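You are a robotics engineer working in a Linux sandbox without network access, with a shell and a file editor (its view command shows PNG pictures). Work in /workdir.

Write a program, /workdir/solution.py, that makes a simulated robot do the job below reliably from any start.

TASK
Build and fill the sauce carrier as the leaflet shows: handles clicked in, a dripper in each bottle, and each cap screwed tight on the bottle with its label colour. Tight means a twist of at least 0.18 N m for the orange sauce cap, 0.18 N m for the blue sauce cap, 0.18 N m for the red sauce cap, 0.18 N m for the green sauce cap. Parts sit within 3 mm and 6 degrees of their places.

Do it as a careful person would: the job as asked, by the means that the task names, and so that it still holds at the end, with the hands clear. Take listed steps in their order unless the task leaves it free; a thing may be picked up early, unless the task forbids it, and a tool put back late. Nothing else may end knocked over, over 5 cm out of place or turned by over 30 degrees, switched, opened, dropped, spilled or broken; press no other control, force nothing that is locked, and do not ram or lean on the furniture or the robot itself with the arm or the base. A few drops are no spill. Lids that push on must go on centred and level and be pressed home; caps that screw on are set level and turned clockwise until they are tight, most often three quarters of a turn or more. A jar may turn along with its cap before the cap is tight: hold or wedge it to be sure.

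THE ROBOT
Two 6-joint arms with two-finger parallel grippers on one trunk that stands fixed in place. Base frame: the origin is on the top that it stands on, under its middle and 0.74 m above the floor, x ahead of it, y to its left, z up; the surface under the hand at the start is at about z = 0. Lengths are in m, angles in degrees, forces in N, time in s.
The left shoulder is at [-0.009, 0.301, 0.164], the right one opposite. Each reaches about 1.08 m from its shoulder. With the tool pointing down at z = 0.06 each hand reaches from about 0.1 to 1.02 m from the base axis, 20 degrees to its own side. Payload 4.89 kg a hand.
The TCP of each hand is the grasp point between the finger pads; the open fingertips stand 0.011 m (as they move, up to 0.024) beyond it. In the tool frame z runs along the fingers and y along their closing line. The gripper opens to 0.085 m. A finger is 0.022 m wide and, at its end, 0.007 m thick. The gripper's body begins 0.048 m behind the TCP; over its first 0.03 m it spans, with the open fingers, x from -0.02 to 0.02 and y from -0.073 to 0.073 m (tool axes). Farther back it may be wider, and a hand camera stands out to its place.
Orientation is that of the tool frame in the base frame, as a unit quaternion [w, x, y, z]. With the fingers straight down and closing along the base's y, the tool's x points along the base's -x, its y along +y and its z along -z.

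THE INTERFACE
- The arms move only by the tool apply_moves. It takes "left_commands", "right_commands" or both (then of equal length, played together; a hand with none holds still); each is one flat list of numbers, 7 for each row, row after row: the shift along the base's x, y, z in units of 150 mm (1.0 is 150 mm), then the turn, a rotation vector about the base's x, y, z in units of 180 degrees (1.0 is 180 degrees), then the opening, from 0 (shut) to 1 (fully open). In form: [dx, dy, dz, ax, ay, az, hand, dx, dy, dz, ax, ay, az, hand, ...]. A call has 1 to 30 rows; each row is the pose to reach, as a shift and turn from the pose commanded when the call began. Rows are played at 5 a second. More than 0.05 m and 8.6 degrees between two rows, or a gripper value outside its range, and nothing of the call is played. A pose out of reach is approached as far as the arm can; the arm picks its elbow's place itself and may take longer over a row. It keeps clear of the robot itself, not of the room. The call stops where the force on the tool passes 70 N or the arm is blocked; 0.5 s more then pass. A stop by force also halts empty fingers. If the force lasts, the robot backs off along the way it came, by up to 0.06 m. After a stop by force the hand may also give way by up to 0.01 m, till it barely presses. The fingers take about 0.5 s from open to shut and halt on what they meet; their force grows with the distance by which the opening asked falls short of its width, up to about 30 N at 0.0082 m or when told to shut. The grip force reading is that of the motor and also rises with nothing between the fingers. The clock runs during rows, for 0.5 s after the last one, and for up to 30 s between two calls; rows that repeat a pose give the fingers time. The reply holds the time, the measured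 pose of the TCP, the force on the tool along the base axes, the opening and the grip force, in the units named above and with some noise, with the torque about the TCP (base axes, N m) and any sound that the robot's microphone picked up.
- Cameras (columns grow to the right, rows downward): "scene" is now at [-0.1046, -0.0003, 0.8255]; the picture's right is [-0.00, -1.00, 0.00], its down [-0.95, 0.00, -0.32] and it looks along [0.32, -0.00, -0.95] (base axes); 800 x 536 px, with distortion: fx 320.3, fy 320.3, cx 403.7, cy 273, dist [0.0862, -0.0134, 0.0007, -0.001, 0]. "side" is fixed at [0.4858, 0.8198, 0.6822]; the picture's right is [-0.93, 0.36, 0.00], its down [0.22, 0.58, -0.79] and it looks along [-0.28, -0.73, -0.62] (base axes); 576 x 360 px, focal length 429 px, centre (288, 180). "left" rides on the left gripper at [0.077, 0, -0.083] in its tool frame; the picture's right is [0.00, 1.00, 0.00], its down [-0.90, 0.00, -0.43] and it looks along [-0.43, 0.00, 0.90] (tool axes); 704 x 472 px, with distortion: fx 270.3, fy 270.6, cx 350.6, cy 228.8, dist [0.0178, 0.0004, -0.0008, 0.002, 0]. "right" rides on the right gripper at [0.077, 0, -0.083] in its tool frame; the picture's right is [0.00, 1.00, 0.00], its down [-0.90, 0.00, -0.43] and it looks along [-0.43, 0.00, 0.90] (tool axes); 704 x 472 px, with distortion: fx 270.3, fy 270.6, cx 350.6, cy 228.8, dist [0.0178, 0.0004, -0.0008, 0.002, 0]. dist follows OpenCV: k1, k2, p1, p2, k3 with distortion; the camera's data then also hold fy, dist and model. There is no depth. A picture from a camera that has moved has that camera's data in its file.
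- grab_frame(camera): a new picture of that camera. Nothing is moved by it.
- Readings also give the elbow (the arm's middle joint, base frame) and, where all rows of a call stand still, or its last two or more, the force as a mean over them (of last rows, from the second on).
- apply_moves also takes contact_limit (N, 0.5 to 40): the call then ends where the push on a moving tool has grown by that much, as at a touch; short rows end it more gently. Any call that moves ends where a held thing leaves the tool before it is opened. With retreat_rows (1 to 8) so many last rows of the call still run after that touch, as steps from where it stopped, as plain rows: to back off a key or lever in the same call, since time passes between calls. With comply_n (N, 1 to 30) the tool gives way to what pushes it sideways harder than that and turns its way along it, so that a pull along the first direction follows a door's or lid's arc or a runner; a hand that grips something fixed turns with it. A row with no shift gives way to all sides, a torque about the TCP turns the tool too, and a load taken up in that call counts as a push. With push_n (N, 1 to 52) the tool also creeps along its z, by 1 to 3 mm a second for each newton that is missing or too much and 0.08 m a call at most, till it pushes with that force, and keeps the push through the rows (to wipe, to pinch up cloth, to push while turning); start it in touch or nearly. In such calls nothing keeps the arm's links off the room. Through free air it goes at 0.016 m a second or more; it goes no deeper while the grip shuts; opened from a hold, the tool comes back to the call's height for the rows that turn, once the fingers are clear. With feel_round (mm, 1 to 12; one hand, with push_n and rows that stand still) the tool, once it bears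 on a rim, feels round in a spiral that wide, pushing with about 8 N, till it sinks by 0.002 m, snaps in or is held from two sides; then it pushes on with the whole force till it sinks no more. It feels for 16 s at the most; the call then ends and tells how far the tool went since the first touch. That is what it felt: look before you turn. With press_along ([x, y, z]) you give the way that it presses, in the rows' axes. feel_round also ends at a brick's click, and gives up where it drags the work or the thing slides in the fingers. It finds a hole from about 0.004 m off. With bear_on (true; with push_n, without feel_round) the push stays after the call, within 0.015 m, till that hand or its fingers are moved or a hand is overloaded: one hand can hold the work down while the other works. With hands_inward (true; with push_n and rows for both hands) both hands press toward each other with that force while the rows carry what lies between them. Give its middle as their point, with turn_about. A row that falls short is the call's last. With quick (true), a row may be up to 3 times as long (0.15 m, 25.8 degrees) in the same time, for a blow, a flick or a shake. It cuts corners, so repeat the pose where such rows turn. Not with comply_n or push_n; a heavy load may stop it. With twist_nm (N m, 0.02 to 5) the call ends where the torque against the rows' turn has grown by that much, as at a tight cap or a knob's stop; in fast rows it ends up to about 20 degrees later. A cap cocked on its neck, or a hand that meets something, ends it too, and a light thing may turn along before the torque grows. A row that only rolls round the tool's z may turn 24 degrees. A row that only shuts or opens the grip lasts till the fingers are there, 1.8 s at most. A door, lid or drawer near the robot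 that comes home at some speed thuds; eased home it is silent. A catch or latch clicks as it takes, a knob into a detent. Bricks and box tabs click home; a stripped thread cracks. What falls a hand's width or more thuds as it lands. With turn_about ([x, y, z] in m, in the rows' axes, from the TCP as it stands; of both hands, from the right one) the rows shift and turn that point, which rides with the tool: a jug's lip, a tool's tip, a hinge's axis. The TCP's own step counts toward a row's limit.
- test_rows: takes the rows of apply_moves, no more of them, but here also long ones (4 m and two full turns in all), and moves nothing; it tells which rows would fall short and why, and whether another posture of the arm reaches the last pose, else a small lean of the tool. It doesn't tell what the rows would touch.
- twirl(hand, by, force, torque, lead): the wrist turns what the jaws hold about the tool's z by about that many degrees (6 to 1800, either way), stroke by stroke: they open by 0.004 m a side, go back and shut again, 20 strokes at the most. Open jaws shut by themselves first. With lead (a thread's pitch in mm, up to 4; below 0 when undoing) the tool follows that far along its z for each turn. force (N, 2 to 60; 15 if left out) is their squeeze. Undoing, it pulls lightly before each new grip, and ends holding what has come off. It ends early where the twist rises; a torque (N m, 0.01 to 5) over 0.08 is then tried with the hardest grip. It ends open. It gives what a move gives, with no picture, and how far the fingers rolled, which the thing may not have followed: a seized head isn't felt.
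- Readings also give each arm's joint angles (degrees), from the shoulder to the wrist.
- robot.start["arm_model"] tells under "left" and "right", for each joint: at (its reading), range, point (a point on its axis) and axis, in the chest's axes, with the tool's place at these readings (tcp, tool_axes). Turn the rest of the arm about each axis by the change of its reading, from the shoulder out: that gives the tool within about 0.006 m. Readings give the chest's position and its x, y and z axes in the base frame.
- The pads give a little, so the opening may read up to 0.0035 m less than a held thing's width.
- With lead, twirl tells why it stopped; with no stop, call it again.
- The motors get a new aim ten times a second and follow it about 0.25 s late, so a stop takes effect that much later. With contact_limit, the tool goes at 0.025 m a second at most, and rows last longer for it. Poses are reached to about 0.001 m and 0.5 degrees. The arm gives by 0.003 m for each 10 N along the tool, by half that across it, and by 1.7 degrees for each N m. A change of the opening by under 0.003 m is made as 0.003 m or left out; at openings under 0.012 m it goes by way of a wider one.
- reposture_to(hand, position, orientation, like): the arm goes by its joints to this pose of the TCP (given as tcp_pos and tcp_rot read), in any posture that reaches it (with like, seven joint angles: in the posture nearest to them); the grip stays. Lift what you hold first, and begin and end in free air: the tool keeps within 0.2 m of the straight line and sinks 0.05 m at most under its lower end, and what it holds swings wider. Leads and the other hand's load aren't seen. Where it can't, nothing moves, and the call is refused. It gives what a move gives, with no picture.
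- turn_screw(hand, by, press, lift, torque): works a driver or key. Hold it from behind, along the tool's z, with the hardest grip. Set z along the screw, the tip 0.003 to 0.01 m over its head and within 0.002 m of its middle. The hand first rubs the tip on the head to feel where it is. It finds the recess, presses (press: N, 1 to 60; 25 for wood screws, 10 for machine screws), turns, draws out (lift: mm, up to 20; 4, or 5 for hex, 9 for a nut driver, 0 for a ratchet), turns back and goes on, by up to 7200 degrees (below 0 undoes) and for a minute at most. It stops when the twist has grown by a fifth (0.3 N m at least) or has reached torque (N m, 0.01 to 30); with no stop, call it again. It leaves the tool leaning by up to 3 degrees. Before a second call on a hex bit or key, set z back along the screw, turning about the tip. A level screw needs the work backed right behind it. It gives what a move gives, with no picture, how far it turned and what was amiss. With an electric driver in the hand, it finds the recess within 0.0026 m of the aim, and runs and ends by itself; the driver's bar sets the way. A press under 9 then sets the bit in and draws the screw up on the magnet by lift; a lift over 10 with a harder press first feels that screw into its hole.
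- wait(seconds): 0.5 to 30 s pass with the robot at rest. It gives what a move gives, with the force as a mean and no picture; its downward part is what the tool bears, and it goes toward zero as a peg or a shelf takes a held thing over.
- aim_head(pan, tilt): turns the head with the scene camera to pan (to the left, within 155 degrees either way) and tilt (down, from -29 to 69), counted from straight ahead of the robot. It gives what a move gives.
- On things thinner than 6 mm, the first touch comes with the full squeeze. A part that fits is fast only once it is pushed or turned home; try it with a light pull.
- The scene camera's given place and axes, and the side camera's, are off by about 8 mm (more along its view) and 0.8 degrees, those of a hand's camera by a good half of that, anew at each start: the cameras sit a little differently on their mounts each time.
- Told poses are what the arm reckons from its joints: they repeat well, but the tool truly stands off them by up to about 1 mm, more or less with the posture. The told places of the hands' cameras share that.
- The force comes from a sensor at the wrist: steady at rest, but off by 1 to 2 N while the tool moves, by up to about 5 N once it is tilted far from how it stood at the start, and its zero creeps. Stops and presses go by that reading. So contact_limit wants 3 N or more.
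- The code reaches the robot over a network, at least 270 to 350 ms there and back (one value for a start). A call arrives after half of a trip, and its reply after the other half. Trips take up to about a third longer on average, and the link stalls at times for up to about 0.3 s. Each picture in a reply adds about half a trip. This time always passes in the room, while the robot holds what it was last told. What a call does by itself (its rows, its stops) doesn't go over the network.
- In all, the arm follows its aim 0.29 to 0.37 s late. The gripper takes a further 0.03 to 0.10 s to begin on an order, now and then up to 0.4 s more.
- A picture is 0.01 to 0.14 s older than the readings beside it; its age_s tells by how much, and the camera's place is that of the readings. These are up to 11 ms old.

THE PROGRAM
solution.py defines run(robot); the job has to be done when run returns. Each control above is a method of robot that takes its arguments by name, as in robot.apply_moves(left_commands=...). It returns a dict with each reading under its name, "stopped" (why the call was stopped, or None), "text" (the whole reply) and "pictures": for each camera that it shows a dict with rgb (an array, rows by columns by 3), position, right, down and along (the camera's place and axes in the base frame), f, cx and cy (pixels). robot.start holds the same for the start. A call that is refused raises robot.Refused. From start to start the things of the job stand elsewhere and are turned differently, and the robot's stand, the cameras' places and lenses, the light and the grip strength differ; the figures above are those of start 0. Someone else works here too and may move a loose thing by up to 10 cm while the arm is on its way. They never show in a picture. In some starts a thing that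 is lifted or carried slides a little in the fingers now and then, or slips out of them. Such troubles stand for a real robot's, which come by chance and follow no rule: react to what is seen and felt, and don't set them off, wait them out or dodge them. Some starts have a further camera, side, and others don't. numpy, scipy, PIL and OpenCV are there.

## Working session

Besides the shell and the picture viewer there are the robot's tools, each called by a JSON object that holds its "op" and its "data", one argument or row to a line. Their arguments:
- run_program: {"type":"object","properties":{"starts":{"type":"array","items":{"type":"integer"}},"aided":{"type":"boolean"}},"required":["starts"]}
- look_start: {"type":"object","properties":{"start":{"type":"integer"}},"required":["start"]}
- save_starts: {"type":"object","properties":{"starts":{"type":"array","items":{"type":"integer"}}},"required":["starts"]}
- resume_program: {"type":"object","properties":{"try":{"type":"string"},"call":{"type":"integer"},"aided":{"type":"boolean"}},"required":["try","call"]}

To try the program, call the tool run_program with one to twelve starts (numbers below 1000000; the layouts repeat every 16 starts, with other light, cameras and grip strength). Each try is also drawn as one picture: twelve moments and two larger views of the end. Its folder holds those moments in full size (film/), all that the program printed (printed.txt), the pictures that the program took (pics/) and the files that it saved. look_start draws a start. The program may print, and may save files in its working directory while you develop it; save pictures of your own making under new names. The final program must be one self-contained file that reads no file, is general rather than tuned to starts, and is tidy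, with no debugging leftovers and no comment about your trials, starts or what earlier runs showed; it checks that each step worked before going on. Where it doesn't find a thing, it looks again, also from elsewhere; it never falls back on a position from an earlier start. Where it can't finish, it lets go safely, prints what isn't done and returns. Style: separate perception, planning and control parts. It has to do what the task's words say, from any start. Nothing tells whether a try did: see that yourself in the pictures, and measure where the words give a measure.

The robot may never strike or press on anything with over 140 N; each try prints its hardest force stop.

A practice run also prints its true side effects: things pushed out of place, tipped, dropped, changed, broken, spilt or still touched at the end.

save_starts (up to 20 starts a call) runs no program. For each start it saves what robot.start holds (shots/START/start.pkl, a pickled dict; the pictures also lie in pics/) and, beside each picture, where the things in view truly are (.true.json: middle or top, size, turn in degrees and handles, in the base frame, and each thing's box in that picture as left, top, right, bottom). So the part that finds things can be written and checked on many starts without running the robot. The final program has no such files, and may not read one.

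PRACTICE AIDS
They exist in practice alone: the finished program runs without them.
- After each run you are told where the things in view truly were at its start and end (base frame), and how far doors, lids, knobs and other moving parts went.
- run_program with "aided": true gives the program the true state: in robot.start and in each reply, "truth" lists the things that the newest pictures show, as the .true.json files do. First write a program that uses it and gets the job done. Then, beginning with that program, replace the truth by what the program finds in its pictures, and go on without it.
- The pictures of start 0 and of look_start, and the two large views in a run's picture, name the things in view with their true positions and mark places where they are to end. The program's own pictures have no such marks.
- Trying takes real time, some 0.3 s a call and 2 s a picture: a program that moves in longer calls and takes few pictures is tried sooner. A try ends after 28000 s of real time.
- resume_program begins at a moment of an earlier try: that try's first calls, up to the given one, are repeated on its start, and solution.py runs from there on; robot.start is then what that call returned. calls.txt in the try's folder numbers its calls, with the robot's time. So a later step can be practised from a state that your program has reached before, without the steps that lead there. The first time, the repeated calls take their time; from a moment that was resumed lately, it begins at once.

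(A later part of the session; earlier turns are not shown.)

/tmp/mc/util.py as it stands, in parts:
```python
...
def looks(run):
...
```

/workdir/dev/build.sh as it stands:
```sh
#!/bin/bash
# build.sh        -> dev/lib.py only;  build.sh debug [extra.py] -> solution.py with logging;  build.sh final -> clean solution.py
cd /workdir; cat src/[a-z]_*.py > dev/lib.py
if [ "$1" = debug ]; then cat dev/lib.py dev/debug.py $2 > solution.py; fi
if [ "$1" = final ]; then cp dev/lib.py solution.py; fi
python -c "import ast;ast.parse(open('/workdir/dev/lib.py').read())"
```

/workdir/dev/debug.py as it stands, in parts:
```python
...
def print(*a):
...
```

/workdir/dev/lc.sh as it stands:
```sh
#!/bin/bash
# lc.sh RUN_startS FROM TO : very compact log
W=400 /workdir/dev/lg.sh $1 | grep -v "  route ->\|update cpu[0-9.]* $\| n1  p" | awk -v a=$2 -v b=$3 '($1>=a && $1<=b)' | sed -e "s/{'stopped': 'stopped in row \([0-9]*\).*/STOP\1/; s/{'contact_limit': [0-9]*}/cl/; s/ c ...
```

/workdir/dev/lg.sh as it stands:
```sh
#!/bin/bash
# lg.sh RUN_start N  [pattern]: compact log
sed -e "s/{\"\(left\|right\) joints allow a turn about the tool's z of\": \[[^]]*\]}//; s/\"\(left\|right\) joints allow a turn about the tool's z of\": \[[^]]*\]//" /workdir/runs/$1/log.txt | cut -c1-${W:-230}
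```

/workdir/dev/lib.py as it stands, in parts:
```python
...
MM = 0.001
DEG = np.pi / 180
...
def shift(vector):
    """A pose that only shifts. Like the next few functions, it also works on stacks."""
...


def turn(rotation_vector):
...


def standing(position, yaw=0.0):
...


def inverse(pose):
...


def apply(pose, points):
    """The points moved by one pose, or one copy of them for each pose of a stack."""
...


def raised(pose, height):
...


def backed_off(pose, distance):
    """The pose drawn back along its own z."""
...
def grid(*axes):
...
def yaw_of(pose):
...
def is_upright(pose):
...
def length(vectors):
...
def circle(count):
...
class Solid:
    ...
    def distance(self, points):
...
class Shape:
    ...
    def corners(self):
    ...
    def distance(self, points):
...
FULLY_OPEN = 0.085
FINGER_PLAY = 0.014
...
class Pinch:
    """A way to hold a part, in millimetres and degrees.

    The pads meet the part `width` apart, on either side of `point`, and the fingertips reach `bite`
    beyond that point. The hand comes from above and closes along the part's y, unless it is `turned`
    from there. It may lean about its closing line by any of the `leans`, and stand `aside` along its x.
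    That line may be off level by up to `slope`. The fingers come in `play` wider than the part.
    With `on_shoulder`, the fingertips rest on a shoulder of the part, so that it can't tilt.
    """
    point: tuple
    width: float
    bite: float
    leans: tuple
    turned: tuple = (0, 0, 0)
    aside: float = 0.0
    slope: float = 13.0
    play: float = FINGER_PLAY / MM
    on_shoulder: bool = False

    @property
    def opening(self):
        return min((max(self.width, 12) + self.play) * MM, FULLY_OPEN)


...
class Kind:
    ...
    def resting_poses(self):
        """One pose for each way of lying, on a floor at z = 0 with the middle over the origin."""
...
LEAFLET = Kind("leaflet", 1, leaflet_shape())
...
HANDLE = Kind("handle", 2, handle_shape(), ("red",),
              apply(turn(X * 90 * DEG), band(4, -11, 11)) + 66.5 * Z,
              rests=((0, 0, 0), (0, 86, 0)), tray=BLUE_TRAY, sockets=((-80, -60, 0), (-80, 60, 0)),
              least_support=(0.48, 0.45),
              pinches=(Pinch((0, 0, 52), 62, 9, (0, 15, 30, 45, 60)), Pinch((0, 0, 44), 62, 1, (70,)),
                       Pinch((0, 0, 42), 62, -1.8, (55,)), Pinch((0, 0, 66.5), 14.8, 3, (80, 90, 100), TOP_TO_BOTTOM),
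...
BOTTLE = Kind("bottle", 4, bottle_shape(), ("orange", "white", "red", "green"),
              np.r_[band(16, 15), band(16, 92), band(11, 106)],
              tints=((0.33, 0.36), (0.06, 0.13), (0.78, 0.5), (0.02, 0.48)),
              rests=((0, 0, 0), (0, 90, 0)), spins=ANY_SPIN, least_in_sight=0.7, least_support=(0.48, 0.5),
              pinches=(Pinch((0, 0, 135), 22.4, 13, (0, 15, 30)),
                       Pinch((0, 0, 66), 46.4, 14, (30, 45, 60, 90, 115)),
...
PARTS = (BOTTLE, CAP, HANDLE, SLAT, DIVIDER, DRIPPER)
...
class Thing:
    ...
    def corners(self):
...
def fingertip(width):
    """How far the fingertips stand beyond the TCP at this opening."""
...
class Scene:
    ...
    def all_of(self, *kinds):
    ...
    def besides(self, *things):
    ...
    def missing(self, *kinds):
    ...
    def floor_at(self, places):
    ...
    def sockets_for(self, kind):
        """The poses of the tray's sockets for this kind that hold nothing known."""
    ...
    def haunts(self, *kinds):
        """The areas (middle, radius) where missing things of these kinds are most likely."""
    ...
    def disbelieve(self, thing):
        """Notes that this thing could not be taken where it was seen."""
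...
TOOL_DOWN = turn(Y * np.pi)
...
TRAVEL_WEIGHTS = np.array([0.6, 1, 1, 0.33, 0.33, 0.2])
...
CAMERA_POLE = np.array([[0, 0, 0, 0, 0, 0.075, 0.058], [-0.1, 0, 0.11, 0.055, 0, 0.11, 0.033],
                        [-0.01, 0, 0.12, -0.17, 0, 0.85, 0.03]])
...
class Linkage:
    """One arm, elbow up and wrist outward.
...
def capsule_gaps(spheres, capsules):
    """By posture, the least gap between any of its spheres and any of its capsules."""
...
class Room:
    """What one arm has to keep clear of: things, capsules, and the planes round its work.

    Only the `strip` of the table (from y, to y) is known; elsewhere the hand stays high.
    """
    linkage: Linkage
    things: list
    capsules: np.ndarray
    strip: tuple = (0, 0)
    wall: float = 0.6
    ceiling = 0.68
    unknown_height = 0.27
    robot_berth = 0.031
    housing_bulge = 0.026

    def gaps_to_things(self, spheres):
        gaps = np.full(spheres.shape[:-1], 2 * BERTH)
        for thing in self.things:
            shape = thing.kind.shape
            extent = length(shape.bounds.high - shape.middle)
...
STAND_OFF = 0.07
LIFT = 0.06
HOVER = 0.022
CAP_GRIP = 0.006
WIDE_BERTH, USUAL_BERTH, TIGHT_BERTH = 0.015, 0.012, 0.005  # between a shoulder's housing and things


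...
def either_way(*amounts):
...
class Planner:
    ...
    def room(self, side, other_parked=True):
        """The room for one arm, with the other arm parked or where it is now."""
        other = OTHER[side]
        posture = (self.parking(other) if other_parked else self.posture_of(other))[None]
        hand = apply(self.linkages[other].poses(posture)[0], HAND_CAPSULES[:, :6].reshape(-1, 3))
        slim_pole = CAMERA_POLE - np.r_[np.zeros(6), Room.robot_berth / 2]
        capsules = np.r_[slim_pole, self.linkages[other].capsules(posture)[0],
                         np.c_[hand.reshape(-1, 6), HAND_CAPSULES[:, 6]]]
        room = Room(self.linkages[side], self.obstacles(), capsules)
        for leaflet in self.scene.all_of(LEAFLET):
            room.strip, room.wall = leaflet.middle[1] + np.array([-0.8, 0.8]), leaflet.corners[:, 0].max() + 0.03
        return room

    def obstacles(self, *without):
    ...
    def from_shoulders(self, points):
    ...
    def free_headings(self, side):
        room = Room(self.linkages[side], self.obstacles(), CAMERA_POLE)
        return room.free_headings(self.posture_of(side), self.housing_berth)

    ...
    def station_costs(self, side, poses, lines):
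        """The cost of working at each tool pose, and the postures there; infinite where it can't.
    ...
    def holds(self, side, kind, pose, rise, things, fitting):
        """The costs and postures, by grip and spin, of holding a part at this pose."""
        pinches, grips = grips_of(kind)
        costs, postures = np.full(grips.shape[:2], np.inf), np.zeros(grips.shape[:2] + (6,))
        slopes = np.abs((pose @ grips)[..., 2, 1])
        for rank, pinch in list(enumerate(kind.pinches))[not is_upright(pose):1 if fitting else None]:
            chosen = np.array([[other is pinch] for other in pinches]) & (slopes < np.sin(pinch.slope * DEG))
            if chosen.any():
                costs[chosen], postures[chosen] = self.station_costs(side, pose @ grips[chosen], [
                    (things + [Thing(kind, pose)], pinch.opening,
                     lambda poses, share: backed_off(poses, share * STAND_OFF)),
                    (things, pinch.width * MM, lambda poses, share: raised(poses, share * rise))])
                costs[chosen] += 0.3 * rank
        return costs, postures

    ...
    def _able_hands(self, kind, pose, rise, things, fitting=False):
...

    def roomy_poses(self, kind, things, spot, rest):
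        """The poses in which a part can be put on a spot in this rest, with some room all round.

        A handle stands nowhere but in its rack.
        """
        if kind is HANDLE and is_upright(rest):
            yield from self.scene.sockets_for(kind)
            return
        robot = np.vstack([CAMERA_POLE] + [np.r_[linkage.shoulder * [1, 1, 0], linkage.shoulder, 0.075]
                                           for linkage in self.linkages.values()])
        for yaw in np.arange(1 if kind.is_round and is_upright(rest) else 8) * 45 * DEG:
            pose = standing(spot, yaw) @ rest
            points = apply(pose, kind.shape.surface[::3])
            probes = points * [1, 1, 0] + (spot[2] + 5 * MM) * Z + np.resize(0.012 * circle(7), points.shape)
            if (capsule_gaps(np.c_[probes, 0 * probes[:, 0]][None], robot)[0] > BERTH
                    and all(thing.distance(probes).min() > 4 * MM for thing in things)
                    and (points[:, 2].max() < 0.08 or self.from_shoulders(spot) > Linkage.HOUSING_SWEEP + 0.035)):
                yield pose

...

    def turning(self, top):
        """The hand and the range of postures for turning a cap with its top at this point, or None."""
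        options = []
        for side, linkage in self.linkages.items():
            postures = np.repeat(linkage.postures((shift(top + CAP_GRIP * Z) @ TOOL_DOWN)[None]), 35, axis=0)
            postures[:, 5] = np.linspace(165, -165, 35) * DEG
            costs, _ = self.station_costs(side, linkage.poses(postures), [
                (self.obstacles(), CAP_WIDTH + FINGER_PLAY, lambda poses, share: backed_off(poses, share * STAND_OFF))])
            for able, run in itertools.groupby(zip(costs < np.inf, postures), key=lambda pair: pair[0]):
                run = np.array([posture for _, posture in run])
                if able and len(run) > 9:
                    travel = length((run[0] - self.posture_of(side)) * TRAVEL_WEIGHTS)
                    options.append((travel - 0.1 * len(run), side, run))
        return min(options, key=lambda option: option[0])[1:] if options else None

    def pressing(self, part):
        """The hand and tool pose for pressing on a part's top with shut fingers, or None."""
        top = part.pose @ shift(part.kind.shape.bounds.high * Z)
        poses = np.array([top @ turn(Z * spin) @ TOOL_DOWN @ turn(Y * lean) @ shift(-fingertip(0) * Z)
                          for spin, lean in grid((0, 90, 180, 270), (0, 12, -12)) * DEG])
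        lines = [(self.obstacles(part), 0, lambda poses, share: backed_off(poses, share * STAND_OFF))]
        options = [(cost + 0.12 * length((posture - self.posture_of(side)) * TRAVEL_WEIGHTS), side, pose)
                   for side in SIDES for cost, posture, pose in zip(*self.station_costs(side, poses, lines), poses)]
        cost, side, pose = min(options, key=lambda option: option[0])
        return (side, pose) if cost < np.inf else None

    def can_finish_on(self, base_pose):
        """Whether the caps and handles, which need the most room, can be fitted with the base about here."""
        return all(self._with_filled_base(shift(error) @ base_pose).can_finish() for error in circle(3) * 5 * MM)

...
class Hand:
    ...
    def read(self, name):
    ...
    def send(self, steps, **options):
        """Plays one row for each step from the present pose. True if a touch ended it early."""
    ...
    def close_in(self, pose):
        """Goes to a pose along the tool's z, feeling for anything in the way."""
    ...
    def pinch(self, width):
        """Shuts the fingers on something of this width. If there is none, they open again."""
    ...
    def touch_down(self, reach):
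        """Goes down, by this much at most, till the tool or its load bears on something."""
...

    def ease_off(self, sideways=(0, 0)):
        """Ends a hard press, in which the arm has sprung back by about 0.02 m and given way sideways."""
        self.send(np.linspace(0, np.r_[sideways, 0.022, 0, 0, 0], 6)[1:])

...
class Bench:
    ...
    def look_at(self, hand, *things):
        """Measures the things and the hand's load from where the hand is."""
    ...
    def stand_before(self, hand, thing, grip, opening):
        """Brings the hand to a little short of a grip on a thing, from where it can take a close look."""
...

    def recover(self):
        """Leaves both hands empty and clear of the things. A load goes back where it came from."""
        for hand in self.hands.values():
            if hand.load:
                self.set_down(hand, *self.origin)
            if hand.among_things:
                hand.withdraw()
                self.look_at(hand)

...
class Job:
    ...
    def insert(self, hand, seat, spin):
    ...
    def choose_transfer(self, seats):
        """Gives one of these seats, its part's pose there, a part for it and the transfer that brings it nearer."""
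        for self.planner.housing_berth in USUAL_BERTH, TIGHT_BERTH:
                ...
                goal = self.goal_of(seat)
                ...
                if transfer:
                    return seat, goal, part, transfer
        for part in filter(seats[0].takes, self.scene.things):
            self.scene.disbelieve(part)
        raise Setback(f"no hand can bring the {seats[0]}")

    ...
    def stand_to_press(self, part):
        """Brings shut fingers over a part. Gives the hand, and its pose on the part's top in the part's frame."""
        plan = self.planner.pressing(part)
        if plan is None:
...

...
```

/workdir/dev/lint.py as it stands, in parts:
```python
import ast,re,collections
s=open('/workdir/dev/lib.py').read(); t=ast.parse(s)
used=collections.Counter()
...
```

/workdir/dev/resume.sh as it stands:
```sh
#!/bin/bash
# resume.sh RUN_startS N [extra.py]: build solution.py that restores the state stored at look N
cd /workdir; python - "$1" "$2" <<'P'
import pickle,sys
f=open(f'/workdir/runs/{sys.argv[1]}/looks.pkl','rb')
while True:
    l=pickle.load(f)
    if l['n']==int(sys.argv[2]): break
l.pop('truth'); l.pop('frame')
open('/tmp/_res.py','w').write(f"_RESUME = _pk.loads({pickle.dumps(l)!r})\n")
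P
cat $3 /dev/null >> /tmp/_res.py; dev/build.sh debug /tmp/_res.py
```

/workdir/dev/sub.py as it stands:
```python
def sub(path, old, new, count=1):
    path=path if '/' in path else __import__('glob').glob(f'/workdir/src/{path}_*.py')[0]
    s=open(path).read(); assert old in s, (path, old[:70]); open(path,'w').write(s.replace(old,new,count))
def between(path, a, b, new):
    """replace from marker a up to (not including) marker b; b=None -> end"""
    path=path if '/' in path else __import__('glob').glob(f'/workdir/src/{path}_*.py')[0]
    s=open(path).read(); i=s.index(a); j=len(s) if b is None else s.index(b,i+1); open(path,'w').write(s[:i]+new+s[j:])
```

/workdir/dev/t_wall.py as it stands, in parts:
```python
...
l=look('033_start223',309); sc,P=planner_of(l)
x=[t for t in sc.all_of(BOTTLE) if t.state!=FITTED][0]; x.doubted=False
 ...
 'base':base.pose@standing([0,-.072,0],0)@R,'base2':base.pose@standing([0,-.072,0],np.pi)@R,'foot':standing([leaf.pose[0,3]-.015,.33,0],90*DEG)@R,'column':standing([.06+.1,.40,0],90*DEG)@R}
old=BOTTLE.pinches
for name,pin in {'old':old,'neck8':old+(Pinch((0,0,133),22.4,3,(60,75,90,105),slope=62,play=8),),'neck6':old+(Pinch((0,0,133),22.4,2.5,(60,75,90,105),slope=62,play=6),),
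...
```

```bash
cd /workdir/dev && grep -n "def surface" -A8 ../src/b_geometry.py; grep -n "def centroid" -A6 ../src/b_geometry.py; cat > /tmp/e6.py <<'EOF'
import sys; sys.path.insert(0,'/workdir/dev')
from sub import *
sub('c','''    slope: float = 13.0
    play: float = FINGER_PLAY / MM
''','')
sub('c','min((max(self.width, 12) + self.play) * MM, FULLY_OPEN)','min(max(self.width, 12) * MM + FINGER_PLAY, FULLY_OPEN)')
sub('c','''    That line may be off level by up to `slope`. The fingers come in `play` wider than the part.
''','')
sub('g','(slopes < np.sin(pinch.slope * DEG))','level')
sub('g','slopes = np.abs((pose @ grips)[..., 2, 1])','level = np.abs((pose @ grips)[..., 2, 1]) < 0.22')

between('g','    def roomy_poses','    def turning','''    def gaps_round(self, points, things):
        """How far each point is from these things, the wall and the room that the robot's feet need."""
        feet = np.vstack([CAMERA_POLE] + [np.r_[linkage.shoulder * [1, 1, 0], linkage.shoulder, 0.075]
                                          for linkage in self.linkages.values()])
        return np.min([capsule_gaps(np.c_[points, np.full(len(points), 0.016)][:, None], feet),
                       self.wall - points[:, 0], *(thing.distance(points) for thing in things)], axis=0)

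    def roomy_poses(self, kind, things, spot, rest):
        """The poses in which a part can be put on a spot in this rest, with some room all round.

        A handle stands nowhere but in its rack.
        """
        if kind is HANDLE and is_upright(rest):
            yield from self.scene.sockets_for(kind)
            return
        for yaw in np.arange(1 if kind.is_round and is_upright(rest) else 8) * 45 * DEG:
            pose = standing(spot, yaw) @ rest
            points = apply(pose, kind.shape.surface[::3])
            probes = points * [1, 1, 0] + (spot[2] + 5 * MM) * Z + np.resize(0.012 * circle(7), points.shape)
            if (self.gaps_round(probes, things).min() > 4 * MM
                    and (points[:, 2].max() < 0.08 or self.from_shoulders(spot) > Linkage.HOUSING_SWEEP + 0.035)):
                yield pose

    def free_spots(self, kind, things, near):
        """Some spots on the bare table or a tray with room to stand a part, near and open ones first."""
        sides = [linkage.shoulder[1] for linkage in self.linkages.values()]
        spots = grid(np.arange(0.05, 0.46, 0.05), np.arange(min(sides), max(sides), 0.05), [0])
        spots[:, 2] = self.scene.floor_at(spots)
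        for middle, radius in self.scene.haunts(*self.scene.missing(*PARTS)):
            spots = spots[length(spots - middle) > radius]
        hemmed_in = (self.from_shoulders(spots) < 0.25) | (self.gaps_round(spots + 0.06 * Z, things) < 0.055)
        free = (spot for spot in spots[np.argsort(length(spots - near) + 0.15 * hemmed_in)]
                if list(self.roomy_poses(kind, things, spot, kind.resting_poses[0])))
        return itertools.islice(free, 30)

''')
sub('g','''        room = Room(self.linkages[side], self.obstacles(), capsules)
        for leaflet in self.scene.all_of(LEAFLET):
            room.strip, room.wall = leaflet.middle[1] + np.array([-0.8, 0.8]), leaflet.corners[:, 0].max() + 0.03
        return room
''','''        room = Room(self.linkages[side], self.obstacles(), capsules, self.wall)
        for leaflet in self.scene.all_of(LEAFLET):
            room.strip = leaflet.middle[1] + np.array([-0.8, 0.8])
        return room

    @property
    def wall(self):
        """The x of the wall that the leaflet leans on; a nearer one till that is known."""
        return next((leaflet.corners[:, 0].max() + 0.03 for leaflet in self.scene.all_of(LEAFLET)), 0.6)
''')
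sub('g','Room(self.linkages[side], self.obstacles(), CAMERA_POLE)','Room(self.linkages[side], self.obstacles(), CAMERA_POLE, self.wall)')
sub('f','''    strip: tuple = (0, 0)
    wall: float = 0.6
''','''    wall: float
    strip: tuple = (0, 0)
''')
between('g','    def pressing','    def can_finish_on','''    def pressing(self, part, point, leans=(0, 12), stroke=0 * Z):
        """The hand and tool pose for pressing on a point of a part with shut fingers, or None."""
        top = standing(point, yaw_of(part.pose))
        poses = np.array([top @ turn(Z * spin) @ TOOL_DOWN @ turn(Y * lean) @ shift(-fingertip(0) * Z)
                          for spin, lean in grid((0, 90, 180, 270), either_way(*leans)) * DEG])
        lines = [(self.obstacles(part), 0, lambda poses, share: backed_off(poses, share * STAND_OFF)),
                 (self.obstacles(part), 0, lambda poses, share: shift(stroke) @ backed_off(poses, share * STAND_OFF))]
        options = [(cost + 0.12 * length((posture - self.posture_of(side)) * TRAVEL_WEIGHTS), side, pose)
                   for side in SIDES for cost, posture, pose in zip(*self.station_costs(side, poses, lines), poses)]
        cost, side, pose = min(options, key=lambda option: option[0])
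        return (side, pose) if cost < np.inf else None

    def drawing_out(self, part):
        """The hand, tool pose and stroke for drawing a lying part toward the open under shut fingers, or None."""
        surface, things = apply(part.pose, part.kind.shape.surface), self.obstacles(part)
        crest = surface[np.argmax(surface[:, 2] - 0.1 * length(surface - part.middle))]
        strokes = DRAWING_STROKE * circle(12)
        gaps = np.array([self.gaps_round(surface + 2 * MM * Z + stroke, things) for stroke in strokes])
        for index in np.argsort(-np.minimum(gaps, 0.1).mean(axis=1)):
            plan = gaps[index].min() > 0 and self.pressing(part, crest, (0, 15, 30), strokes[index])
            if plan:
                return *plan, strokes[index]
        return None

''')
sub('g','CAP_GRIP = 0.006\n','CAP_GRIP = 0.006\nDRAWING_STROKE = 0.04\n')
sub('i','self.planner.pressing(part)','self.planner.pressing(part, part.top)')
sub('i','''    def recover(self):''','''    def draw_out(self, part):
        """Rolls or slides a lying part some way out of a tight place, under shut fingers. True if they met it."""
        plan = None if is_upright(part.pose) else self.planner.drawing_out(part)
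        if plan is None:
            return False
        side, pose, stroke = plan
        hand, grip = self.hands[side], inverse(part.pose) @ pose
        self.stand_before(hand, part, grip, 0)
        self.look_at(hand, part)
        hand.close_in(raised(part.pose @ grip, 0.012))
        if not hand.touch_down(0.017):
            return False
        part.pose, part.doubted = shift(stroke / 2) @ part.pose, True
        hand.wipe(stroke)
        return True

    def recover(self):''')
sub('i','''        for part in filter(seats[0].takes, self.scene.things):
            self.scene.disbelieve(part)
''','''        part = next(filter(seats[0].takes, self.scene.besides()), None)
        if part and not self.bench.draw_out(part):
            self.scene.disbelieve(part)
''')
sub('h','''    def ease_off(''','''    def wipe(self, stroke):
        """Goes along a level stroke, bearing lightly on what the tool touches."""
        self.send(np.linspace(0, np.r_[stroke, 0, 0, 0], 17)[1:], push_n=8, press_along=[0, 0, -1])

    def ease_off(''')
EOF
python /tmp/e6.py && ./build.sh && python lint.py; grep -n "def yaw_of" -A4 lib.py; python - <<'EOF'
s=open('t_wall.py').read()
s=s[:s.index('old=BOTTLE')]+'''for k,q in poses.items():
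    x.pose=q; out=[]
    for i in range(7):
        if P._able_hands(BOTTLE,x.pose,LIFT,P.obstacles(x)): out.append('GRASP'); break
        p=P.drawing_out(x)
        if not p: out.append('none'); break
        out.append((p[0],round(np.arccos(-p[1][2,2])/DEG),round(np.arctan2(p[2][1],p[2][0])/DEG))); x.pose=shift(p[2]/2)@x.pose
    print(k,out)
'''
open('t_wall.py','w').write(s)
EOF
python t_wall.py
```

```text
222:    def surface(self):
223-        """Points close together along all edges, and down the sides of the turned bodies."""
224-        sides = [self._along(*ends) for cone in self.cones for ends in zip(*np.split(cone.corners, 2))]
225-        return np.vstack([self.points, self.corners] + sides)
226-
227-    @cached_property
228-    def bounds(self):
229-        return Box(np.c_[self.corners.min(axis=0), self.corners.max(axis=0)], np.eye(4))
230-
243:    def centroid(self):
244-        points = grid(*np.linspace(self.bounds.low, self.bounds.high, 41)[1::2].T)
245-        return points[self.distance(points) < 0].mean(axis=0)
246-
247-    def distance(self, points):
248-        return np.min([solid.distance(points) for solid in self.solids], axis=0)
249-
2528 lines
87:def yaw_of(pose):
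88-    return np.arctan2(pose[1, 0], pose[0, 0])
89-
90-
91-def is_upright(pose):
[ 0.68 -0.14  0.02] [ 0.18 -0.98  0.01] 0.6933408314885345 [[0.676, -0.137, 0.023]]
real [('left', 30, -165), ('right', 15, -165), ('left', 15, -165), 'GRASP']
wall2 [('left', 30, -165), ('left', 15, -165), ('left', 15, -165), ('left', 0, -165), 'GRASP']
wall3 [('left', 30, -165), ('left', 15, -165), ('left', 15, -165), ('left', 0, -165), 'GRASP']
wall15 [('right', 15, -165), ('left', 15, -165), 'GRASP']
base [('left', 0, -165), ('left', 0, -165), ('left', 0, 165), ('left', 0, -165), ('left', 0, 165), ('left', 0, -165), 'GRASP']
base2 [('left', 0, -165), ('left', 0, -165), ('left', 0, -165), ('left', 0, 165), ('left', 0, -165), 'GRASP']
foot [('left', 0, -165), 'GRASP']
column ['none']
```

```bash
cd /workdir/dev && cat > /tmp/e7.py <<'EOF'
import sys; sys.path.insert(0,'/workdir/dev')
from sub import *
sub('g','''    def pressing(self, part, point, leans=(0, 12), stroke=0 * Z):
        """The hand and tool pose for pressing on a point of a part with shut fingers, or None."""
        top = standing(point, yaw_of(part.pose))
''','''    def pressing(self, part, top, leans=(0, 12), stroke=0 * Z):
        """The hand and tool pose for pressing on a part with shut fingers, at this level pose; else None."""
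''')
sub('g','''        strokes = DRAWING_STROKE * circle(12)
''','''        top = standing(crest, np.arctan2(part.pose[1, 2], part.pose[0, 2]))
        strokes = apply(top, DRAWING_STROKE * circle(8)) - crest
''')
sub('g','self.pressing(part, crest, (0, 15, 30)','self.pressing(part, top, (0, 15, 30)')
sub('i','self.planner.pressing(part, part.top)','self.planner.pressing(part, standing(part.top, yaw_of(part.pose)))')
EOF
python /tmp/e7.py && ./build.sh && python lint.py; python t_wall.py; cd ..; python - <<'EOF'
import sys; sys.path.insert(0,'/workdir/dev')
from util import *
print([(l['n'],[h['load'] for h in l['hands'].values()]) for l in looks('033_start223') if l['n']>285])
EOF
```

```text
2528 lines
[ 0.68 -0.14  0.02] [ 0.18 -0.98  0.01] 0.6933408314885345 [[0.676, -0.137, 0.023]]
real [('left', 30, 168), ('right', 15, 168), ('right', 15, 168), 'GRASP']
wall2 [('left', 30, 158), ('left', 15, 158), ('left', 15, -158), ('right', 0, -158), 'GRASP']
wall3 [('left', 30, -158), ('left', 15, -158), ('left', 15, -158), ('left', 0, -158), 'GRASP']
wall15 [('right', 15, -172), ('left', 15, -172), 'GRASP']
base [('left', 0, -168), ('left', 0, -168), ('left', 0, -168), ('left', 0, -168), 'GRASP']
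base2 [('left', 0, -168), ('left', 0, -168), ('left', 0, -168), ('left', 0, -168), 'GRASP']
foot [('left', 0, -158), 'GRASP']
column ['none']
[(287, [9, None]), (290, [9, None]), (300, [None, None]), (302, [None, None]), (304, [None, None]), (305, [None, None]), (306, [None, None]), (307, [None, None]), (308, [None, None]), (309, [None, None])]
```

```bash
cd /workdir/dev && python - <<'EOF'
from sub import *
sub('g','apply(top, DRAWING_STROKE * circle(8)) - crest','apply(top, DRAWING_STROKE * np.array([X, Y, -X, -Y])) - crest')
EOF
./build.sh && python lint.py; python t_wall.py; cd ..; dev/resume.sh 033_start223 300
```

```text
2528 lines
[ 0.68 -0.14  0.02] [ 0.18 -0.98  0.01] 0.6933408314885345 [[0.676, -0.137, 0.023]]
real [('left', 30, -170), ('right', 15, -170), ('left', 15, -170), 'GRASP']
wall2 [('left', 30, 180), ('left', 15, 180), ('left', 15, 180), 'GRASP']
wall3 [('left', 30, 180), ('left', 15, 180), ('left', 15, 180), 'GRASP']
wall15 [('right', 15, 165), ('left', 15, 165), 'GRASP']
base [('left', 0, 170), ('left', 0, 170), ('left', 0, -100), ('left', 0, 170), ('left', 0, 170), ('left', 0, 170), 'GRASP']
base2 [('left', 0, 170), ('left', 0, 170), ('left', 0, 170), ('left', 0, 170), ('left', 0, 170), ('left', 0, -100), ('left', 0, 170)]
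foot [('left', 0, 180), 'GRASP']
column ['none']
```

{"op": "resume_program", "data": {
  "try": "033_start223",
  "call": 300,
  "aided": true
}}

```text
start 223: the program ran to its end; ended at 3102 s after 809 calls; force stops 0; side effects: carrier handle0 on the floor; picture: runs/034_start223/film.png
truly, at the start (base frame, m): sauce carrier base middle [0.306, 0.252, 0.036], turned -24.0 degrees; notched side slat middle [0.455, 0.55, 0.032], turned -90.0 degrees; notched side slat middle [0.397, 0.55, 0.032], turned -90.0 degrees; divider middle [0.335, 0.638, 0.032], turned -90.0 degrees; divider middle [0.335, 0.55, 0.032], turned -90.0 degrees; divider middle [0.335, 0.462, 0.032], turned -90.0 degrees; comeback sauce bottle middle [0.3, -0.11, 0.075], turned -90.0 degrees; white dripper middle [0.44, 0.04, 0.015], turned -90.0 degrees; ranch sauce bottle middle [0.44, -0.11, 0.075], turned -90.0 degrees; white dripper middle [0.37, 0.04, 0.015], turned -90.0 degrees; hot pepper sauce bottle middle [0.06, -0.105, 0.071], turned -103.0 degrees; white dripper middle [0.3, 0.04, 0.015], turned -90.0 degrees; green tomato sauce bottle middle [0.37, -0.11, 0.075], turned -90.0 degrees; white dripper middle [0.23, 0.04, 0.015], turned -90.0 degrees; wire carrier handle middle [0.255, 0.61, 0.041], turned 0.0 degrees; wire carrier handle middle [0.255, 0.49, 0.041], turned 0.0 degrees
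truly, at the end (base frame, m): sauce carrier base middle [0.359, 0.279, 0.036], turned -42.0 degrees; notched side slat middle [0.381, 0.301, 0.04], turned 138.0 degrees; notched side slat middle [0.339, 0.256, 0.04], turned 138.0 degrees; divider middle [0.318, 0.316, 0.04], turned -132.0 degrees; divider middle [0.36, 0.278, 0.04], turned -132.0 degrees; divider middle [0.402, 0.24, 0.04], turned -132.0 degrees; comeback sauce bottle middle [0.299, 0.334, 0.083], turned 137.0 degrees; ranch sauce bottle middle [0.343, 0.3, 0.083], turned 93.0 degrees; hot pepper sauce bottle middle [0.383, 0.264, 0.083], turned 164.0 degrees; green tomato sauce bottle middle [0.426, 0.225, 0.083], turned 147.0 degrees; wire carrier handle middle [-0.007, 1.141, -0.735], turned 1.0 degrees; wire carrier handle middle [0.454, 0.193, 0.089], turned -42.0 degrees; orange sauce cap middle [0.299, 0.334, 0.155], turned -78.0 degrees; blue sauce cap middle [0.343, 0.3, 0.155], turned 138.0 degrees; red sauce cap middle [0.383, 0.264, 0.155], turned -130.0 degrees; green sauce cap middle [0.426, 0.225, 0.155], turned -83.0 degrees
312 Setback: no hand can bring the blue bottle.
325 Setback: no hand can bring the blue bottle.
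335 Setback: no hand can bring the blue bottle.
567 Setback: the fingers did not close on the cap.
804 Setback: the left arm fell short of its aim.
806 Setback: the handle slipped out of the fingers.
821 Trying another viewpoint: the left arm fell short of its aim.
859 Setback: it can't find: handle.
913 Setback: it can't find: handle.
957 Trying another viewpoint: the left arm has no free way.
960 Setback: it can't find: handle.
1004 Setback: it can't find: handle.
1058 Setback: it can't find: handle.
1103 Trying another viewpoint: the left arm has no free way.
1106 Setback: it can't find: handle.
1109 Not done: green bottle, handle.
calls 1109 sim 3102 cpu 303
```

```bash
cd /workdir; C=170 dev/lc.sh 034_start223 301 337 | grep -v " route "; echo ....; C=210 dev/lc.sh 034_start223 762 812
```

```text
301 find blue tray white tray base bottle cap handle
301 find base bottle
301 stand_before left <blue bottle [663.6 -66.6 22.6] y-79.8 up0.01 loose> [-44.1 -11. 76.5] 0
302 mv l n4 p[381.7 118.7 204.1] w0.0 F[ 0.3 0.1 -0.7] T[0.02 0.04 0.05] 
303 mv l n17 p[ 631.7 -149.6 128.3] w0.0 F[ 0.1 -1.6 -1.7] T[ 0.26 -0.11 0.17] 
304 closeup True <blue bottle [663. -67.5 22.6] y-79.9 up0.01 loose> moved[-0. -0. 0.] sup0.62 true-est[ 0.6 0.4 -0.3] yaw-169.0 tilt90
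305 mv l n3 p[ 646. -147.3 114.2] w0.0 F[-0.3 -1.6 -0.9] T[ 0.27 -0.09 0.15] 
306 mv l n9 cl p[ 664.6 -144.2 79.5] w0.0 F[ 0.6 -1.1 -0.6] T[0.17 0.06 0.14] 
311 mv l n10 cl p[ 665.2 -144.7 69.6] w0.0 F[ 1. -1.6 0.6] T[0.24 0.09 0.16] STOP9
312 mv l n16 {'push_n': 8, 'press_along': [0, 0, -1]} p[ 626.1 -152.1 59.2] w0.0 F[ 0. -2.5 4.9] T[ 0.38 -0.06 0.23] 
312 PRINT Setback: no hand can bring the blue bottle.
312 recover 
313 mv l n5 p[ 592.1 -157.3 116.4] w0.0 F[ 0.6 -2. -1.9] T[ 0.32 -0.05 0.18] 
314 update ~<blue bottle [646.4 -70.5 22.6] y-79.8 up0.01 loose> true-est[ 0. 0.3 -0.3] yaw-169.0 tilt90
314 find base bottle
314 stand_before left <blue bottle [646.4 -70.5 22.6] y-79.8 up0.01 loose> [-44.1 -11. 76.5] 0
315 mv l n2 p[ 613.6 -153.9 127.8] w0.0 F[ 0.6 -1.9 -2.1] T[ 0.29 -0.04 0.18] 
316 closeup True <blue bottle [645.8 -70.6 22.6] y-79.8 up0.01 loose> moved[ 0. -0. 0.] sup0.64 true-est[ 0.7 0.5 -0.3] yaw-169.0 tilt90
317 mv l n3 p[ 629. -150.3 114.9] w0.0 F[ 0.7 -1.3 -0.8] T[0.2 0.03 0.12] 
318 mv l n10 cl p[ 648.1 -147.3 78.9] w0.0 F[ 0.4 -1.5 -0.8] T[ 0.22 -0.02 0.14] 
324 mv l n10 cl p[ 648.7 -147.8 70.5] w0.0 F[-0.2 -1.8 -0.3] T[ 0.25 -0.06 0.15] STOP9
325 mv l n16 {'push_n': 8, 'press_along': [0, 0, -1]} p[ 609.3 -155.6 59.9] w0.0 F[ 0.2 -3.3 2.9] T[0.31 0.04 0.19] 
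325 PRINT Setback: no hand can bring the blue bottle.
325 recover 
326 mv l n5 p[ 574.5 -160.5 117.1] w0.0 F[ 0.8 -1.4 -1.8] T[ 0.23 -0.04 0.14] 
327 update ~<blue bottle [625.2 -74.8 22.6] y-79.6 up0.01 loose> true-est[-0. 0.6 -0.3] yaw-170.0 tilt90
327 find base bottle
327 stand_before left <blue bottle [625.2 -74.8 22.6] y-79.6 up0.01 loose> [-46.5 -5.2 76.5] 0
328 mv l n4 p[ 615.8 -153.3 138. ] w0.0 F[ 0.1 -0.6 -1. ] T[ 0.11 -0.03 0.09] 
329 closeup True <blue bottle [624.8 -74.4 22.6] y-79.4 up0.01 loose> moved[-0.02 -0. 0.01] sup0.72 true-est[ 0.1 0.2 -0.3] yaw-170.0 tilt90
330 mv l n3 p[ 624. -152.8 120.3] w0.0 F[ 0.4 -1.4 -0.4] T[0.21 0.05 0.11] 
331 mv l n9 cl p[ 633.8 -150. 81.7] w0.0 F[ 0.1 -1.1 -1.1] T[ 0.2 -0.03 0.08] 
334 mv l n10 cl p[ 633.3 -150.1 69.7] w0.0 F[ 0.4 -1.4 0.5] T[0.21 0.1 0.08] STOP10
335 mv l n16 {'push_n': 8, 'press_along': [0, 0, -1]} p[ 594.3 -157.6 64.5] w0.0 F[-0.7 -1.3 7.4] T[0.2 0.05 0.13] 
335 PRINT Setback: no hand can bring the blue bottle.
335 recover 
336 mv l n5 p[ 576.2 -160.5 127.6] w0.0 F[ 0.2 -0.8 -1.8] T[ 0.17 -0.03 0.04] 
337 update ~<blue bottle [601.7 -79.2 22.6] y-79.1 up0.01 loose> true-est[-0.2 0.9 -0.3] yaw11.0 tilt90
337 find base bottle
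337 pick_up <blue bottle [601.7 -79.2 22.6] y-79.1 up0.01 loose> T(right w46.4 lean90 c4.26)
337 stand_before right <blue bottle [601.7 -79.2 22.6] y-79.1 up0.01 loose> [-7.7 0. 66. ] 0.0604
....
766 mv l n21 cl p[447.9 186.9 132.2] w60.4 F[-0.5 0.2 0. ] T[ 0.09 -0.15 0.03] STOP5
766 lower_load -> 0.0182
767 mv l n2 p[448. 186.3 135.2] w60.4 F[-0.3 -0.6 -0.9] T[ 0.09 -0.06 0. ] 
767 lower_load left [445.7 187.4 53. ] 0.0212
768 mv l n2 cl p[448.6 186.9 135.1] w60.4 F[-0.4 -0.8 -1.8] T[ 0.11 -0.04 -0.02] 
770 mv l n20 cl p[448.7 186.8 133.1] w60.4 F[-1. -0.5 1.2] T[ 0.01 -0.14 0.01] STOP4
770 lower_load -> 0.0191
771 mv l n2 p[448.5 186.8 136. ] w60.4 F[ 0. -0.6 -0.9] T[ 0.08 -0.01 0. ] 
771 lower_load left [444.6 187.4 53. ] 0.0221
772 mv l n2 cl p[447.7 186.3 136.1] w60.4 F[ 0.3 -0.3 -0.8] T[0.03 0.01 0.03] 
777 mv l n21 cl p[447.4 186.8 114.3] w60.4 F[-0.6 -0.3 0.9] T[ 0.12 -0.16 0. ] STOP14
777 lower_load -> 0.0003
778 mv l n2 p[447.4 186.8 114.3] w74.0 F[-0.2 -0.7 0.2] T[ 0.11 -0.08 0.01] 
779 mv l n5 p[465. 183.3 181.8] w74.5 F[-0.1 -0.8 -0.3] T[ 0.11 -0.03 0.01] 
779 click_in handle(128.4, 0, 53)
779 stand_before left < handle [445.1 186.9 53. ] y-10.3 up1.00 fitted> [ 0. 0. 98.] 0
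779 route [-0.23 0.51 0.25 0.26 -0.01 0.05] [-0.24 0.43 0.3 -0. 0. 0.06] [-2.9322,2.9322] 0.0745 []
780 mv l n3 p[444.9 186.4 221.2] w0.0 F[ 0.8 -0.7 -0.7] T[0.13 0.08 0.02] 
781 closeup True < handle [444.7 187.1 53. ] y-10.5 up1.00 fitted> moved[-0.44 0.27 -0.23] sup0.38 true-est[-0.7 0.9 0.1] yaw-10.0 tilt0
782 mv l n3 p[444.7 186.9 200.8] w0.0 F[ 0.3 -0.4 0.6] T[0.08 0.02 0.03] 
783 mv l n9 cl p[445. 187.6 161. ] w0.0 F[ 0. -1.1 0.1] T[ 0.18 -0.04 0.03] 
788 mv l n10 cl p[445.4 186.8 150.8] w0.0 F[ 0.9 -0.9 1.1] T[0.15 0.09 0.04] STOP9
789 mv l n8 {'push_n': 51, 'press_along': [0, 0, -1], 'bear_on': True} p[446.3 186.8 149.2] w0.0 F[-9.1 3.6 50.3] T[0.27 0.2 0.04] {'heard': 'snap'}
790 mv l n5 p[444.8 186.7 150.8] w0.0 F[ 0.5 -0.4 -0.5] T[0.08 0.05 0.03] 
791 mv l n5 p[445.2 187. 221.2] w0.0 F[ 0.2 -0.5 -0.7] T[ 0.1 -0.02 0.02] 
791 find base handle
791 pick_up < handle [255.2 610.2 4. ] y-0.1 up1.00 loose> T(left w62 lean0 c0.66)
791 stand_before left < handle [255.2 610.2 4. ] y-0.1 up1.00 loose> [-0. 0. 61.5] 0.0760
791 route [-0.24 0.43 0.3 -0. -0. 0.06] [ 1.29 0.24 0.21 -0. -0. -1.29] [-2.9322,2.9322] 0.0760 []
792 mv l n17 p[255.2 610.1 135.4] w76.0 F[ 0.7 -0.4 -0.5] T[0.08 0.05 0.05] 
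793 closeup True < handle [255.1 609.5 4. ] y-0.1 up1.00 loose> moved[0.3 0.3 0.03] sup0.47 true-est[-0.1 0.5 0.1] yaw0.0 tilt0
794 mv l n3 p[255. 610.2 105.7] w76.0 F[ 0.2 -1.7 0.6] T[0.26 0.01 0.03] 
795 mv l n10 cl p[255.2 609.4 65.1] w76.0 F[ 0.1 -1.3 0.2] T[ 0.2 -0.04 0.01] 
796 mv l n2 p[255.2 609.3 65.9] w60.4 F[-0.4 -1. -0.1] T[ 0.17 -0.05 0.03] 
797 mv l n5 p[255. 608.6 125.4] w60.4 F[-0.4 -1. -1.4] T[ 0.15 -0.08 0.01] 
798 inhand handle [ 0. 0. 0. 0. -0. 0.] sup0.61 true-est[ 0.1 0.4 -1.2] yaw0.0 tilt0
798 insert left handle(-128.4, 0, 53) [0. 0. 0.]
798 route [ 1.29 0.24 0.2 -0. -0. -1.29] [-0.33 0.19 0.23 0. -0. -2.99] [-2.9322,2.9322] 0.0604 [[-0.01 0.02 -0.01] [ 0. -0.03 0.06] [-0. 0.03 0.06]
799 mv l n14 p[308.7 398.2 216.3] w60.4 F[ 0.4 -0.5 -0.8] T[0.08 0.03 0.01] 
800 mv l n14 p[191.7 233.8 306.7] w60.4 F[-0.1 0. -1. ] T[ 0.03 -0.01 -0.04] 
801 mv l n5 p[191.8 233. 155. ] w60.4 F[-0.1 -0.2 -1.3] T[ 0.06 -0.04 0.02] 
802 inhand handle [ 0. -0. 0. 0.01 0.02 -4.58] sup0.40 true-est[ 0. 0.1 -2.8] yaw175.0 tilt0
802 closeup True < base [318.5 209.9 0. ] y-10.7 up1.00 loose> moved[ 0.1 -0.42 -0.32] sup0.78 true-est[ 0.5 1.1 -0. ] yaw-10.0 tilt0
803 mv l n3 p[191.1 232.1 147.6] w60.4 F[ 0.1 -0.2 -1.3] T[0.05 0. 0.03] 
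803 lower_load left [192.4 233.7 53. ] 0.0220
804 mv l n4 cl p[191. 232.1 147.6] w60.4 F[ 0.2 -0.2 -1.6] T[0.05 0.01 0.05] {'left hand out of reach, approached as far as the arm can': 'row 1 (row 1: joint 6 at its end (1 is at the shoulder); short by 0.003
804 PRINT Setback: the left arm fell short of its aim.
804 recover 
804 set_down left [255.1 609.5 4. ] < blue tray [334.7 549.1 0. ] y-0.2 up1.00 loose>
804 route [-0.35 0.19 0.23 -0. 0.01 -3.06] [ 1.29 0.24 0.2 -0. -0. -1.37] [-2.9322,2.9322] 0.0604 [[-0.01 0.02 -0.01] [-0. -0.03 0.06] [ 0. 0.03 0.06]
805 mv l n14 p[309.7 397.1 136.1] w58.0 F[ 0.2 -1.4 0.1] T[ 0.13 -0.05 0.03] 
806 mv l n14 p[313.2 447.4 133.5] w6.0 F[ 0.3 -1. -0.6] T[0.16 0.03 0. ] STOP4
806 PRINT Setback: the handle slipped out of the fingers.
806 recover 
806 find base handle
806 go_to_see [0.33 0.44 0.02] 0.2400 []
806 route [ 0.66 0.22 0.21 -0. -0. -2.03] [ 0.59 0.24 0.34 0. -0. -2.69] [-2.9322,2.9322] 0.0060 []
807 mv l n4 p[320.2 486.4 226.8] w6.0 F[ 0. -0.7 -1.3] T[ 0.14 -0.04 -0.01] 
808 mv l n7 p[330.1 439.8 259.8] w6.0 F[ 0.2 -0.2 -1.1] T[0.05 0.02 0.02] 
809 go_to_see [0.41 0.6 0.02] 0.2400 [[0.37 0.51 0.35]]
809 route [ 0.59 0.24 0.34 0. -0. -2.68] [ 0.82 0.37 0.34 0. -0. -2.92] [-2.9322,2.9322] 0.0060 []
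810 mv l n6 p[409.9 600.5 260. ] w6.0 F[ 0.3 -1.9 -1.1] T[ 0.33 0. -0.01] 
811 go_to_see [0.29 0.32 0.02] 0.2400 [[0.37 0.51 0.35],[0.45 0.67 0.35]]
811 route [ 0.82 0.37 0.34 -0. 0. -2.91] [ 0.15 0.21 0.34 -0. -0. -0.15] [-2.9322,2.9322] 0.0060 []
812 mv l n17 p[290.1 319.8 260.3] w6.0 F[ 0.7 -0.3 -1. ] T[0.05 0.1 0.01] 
```

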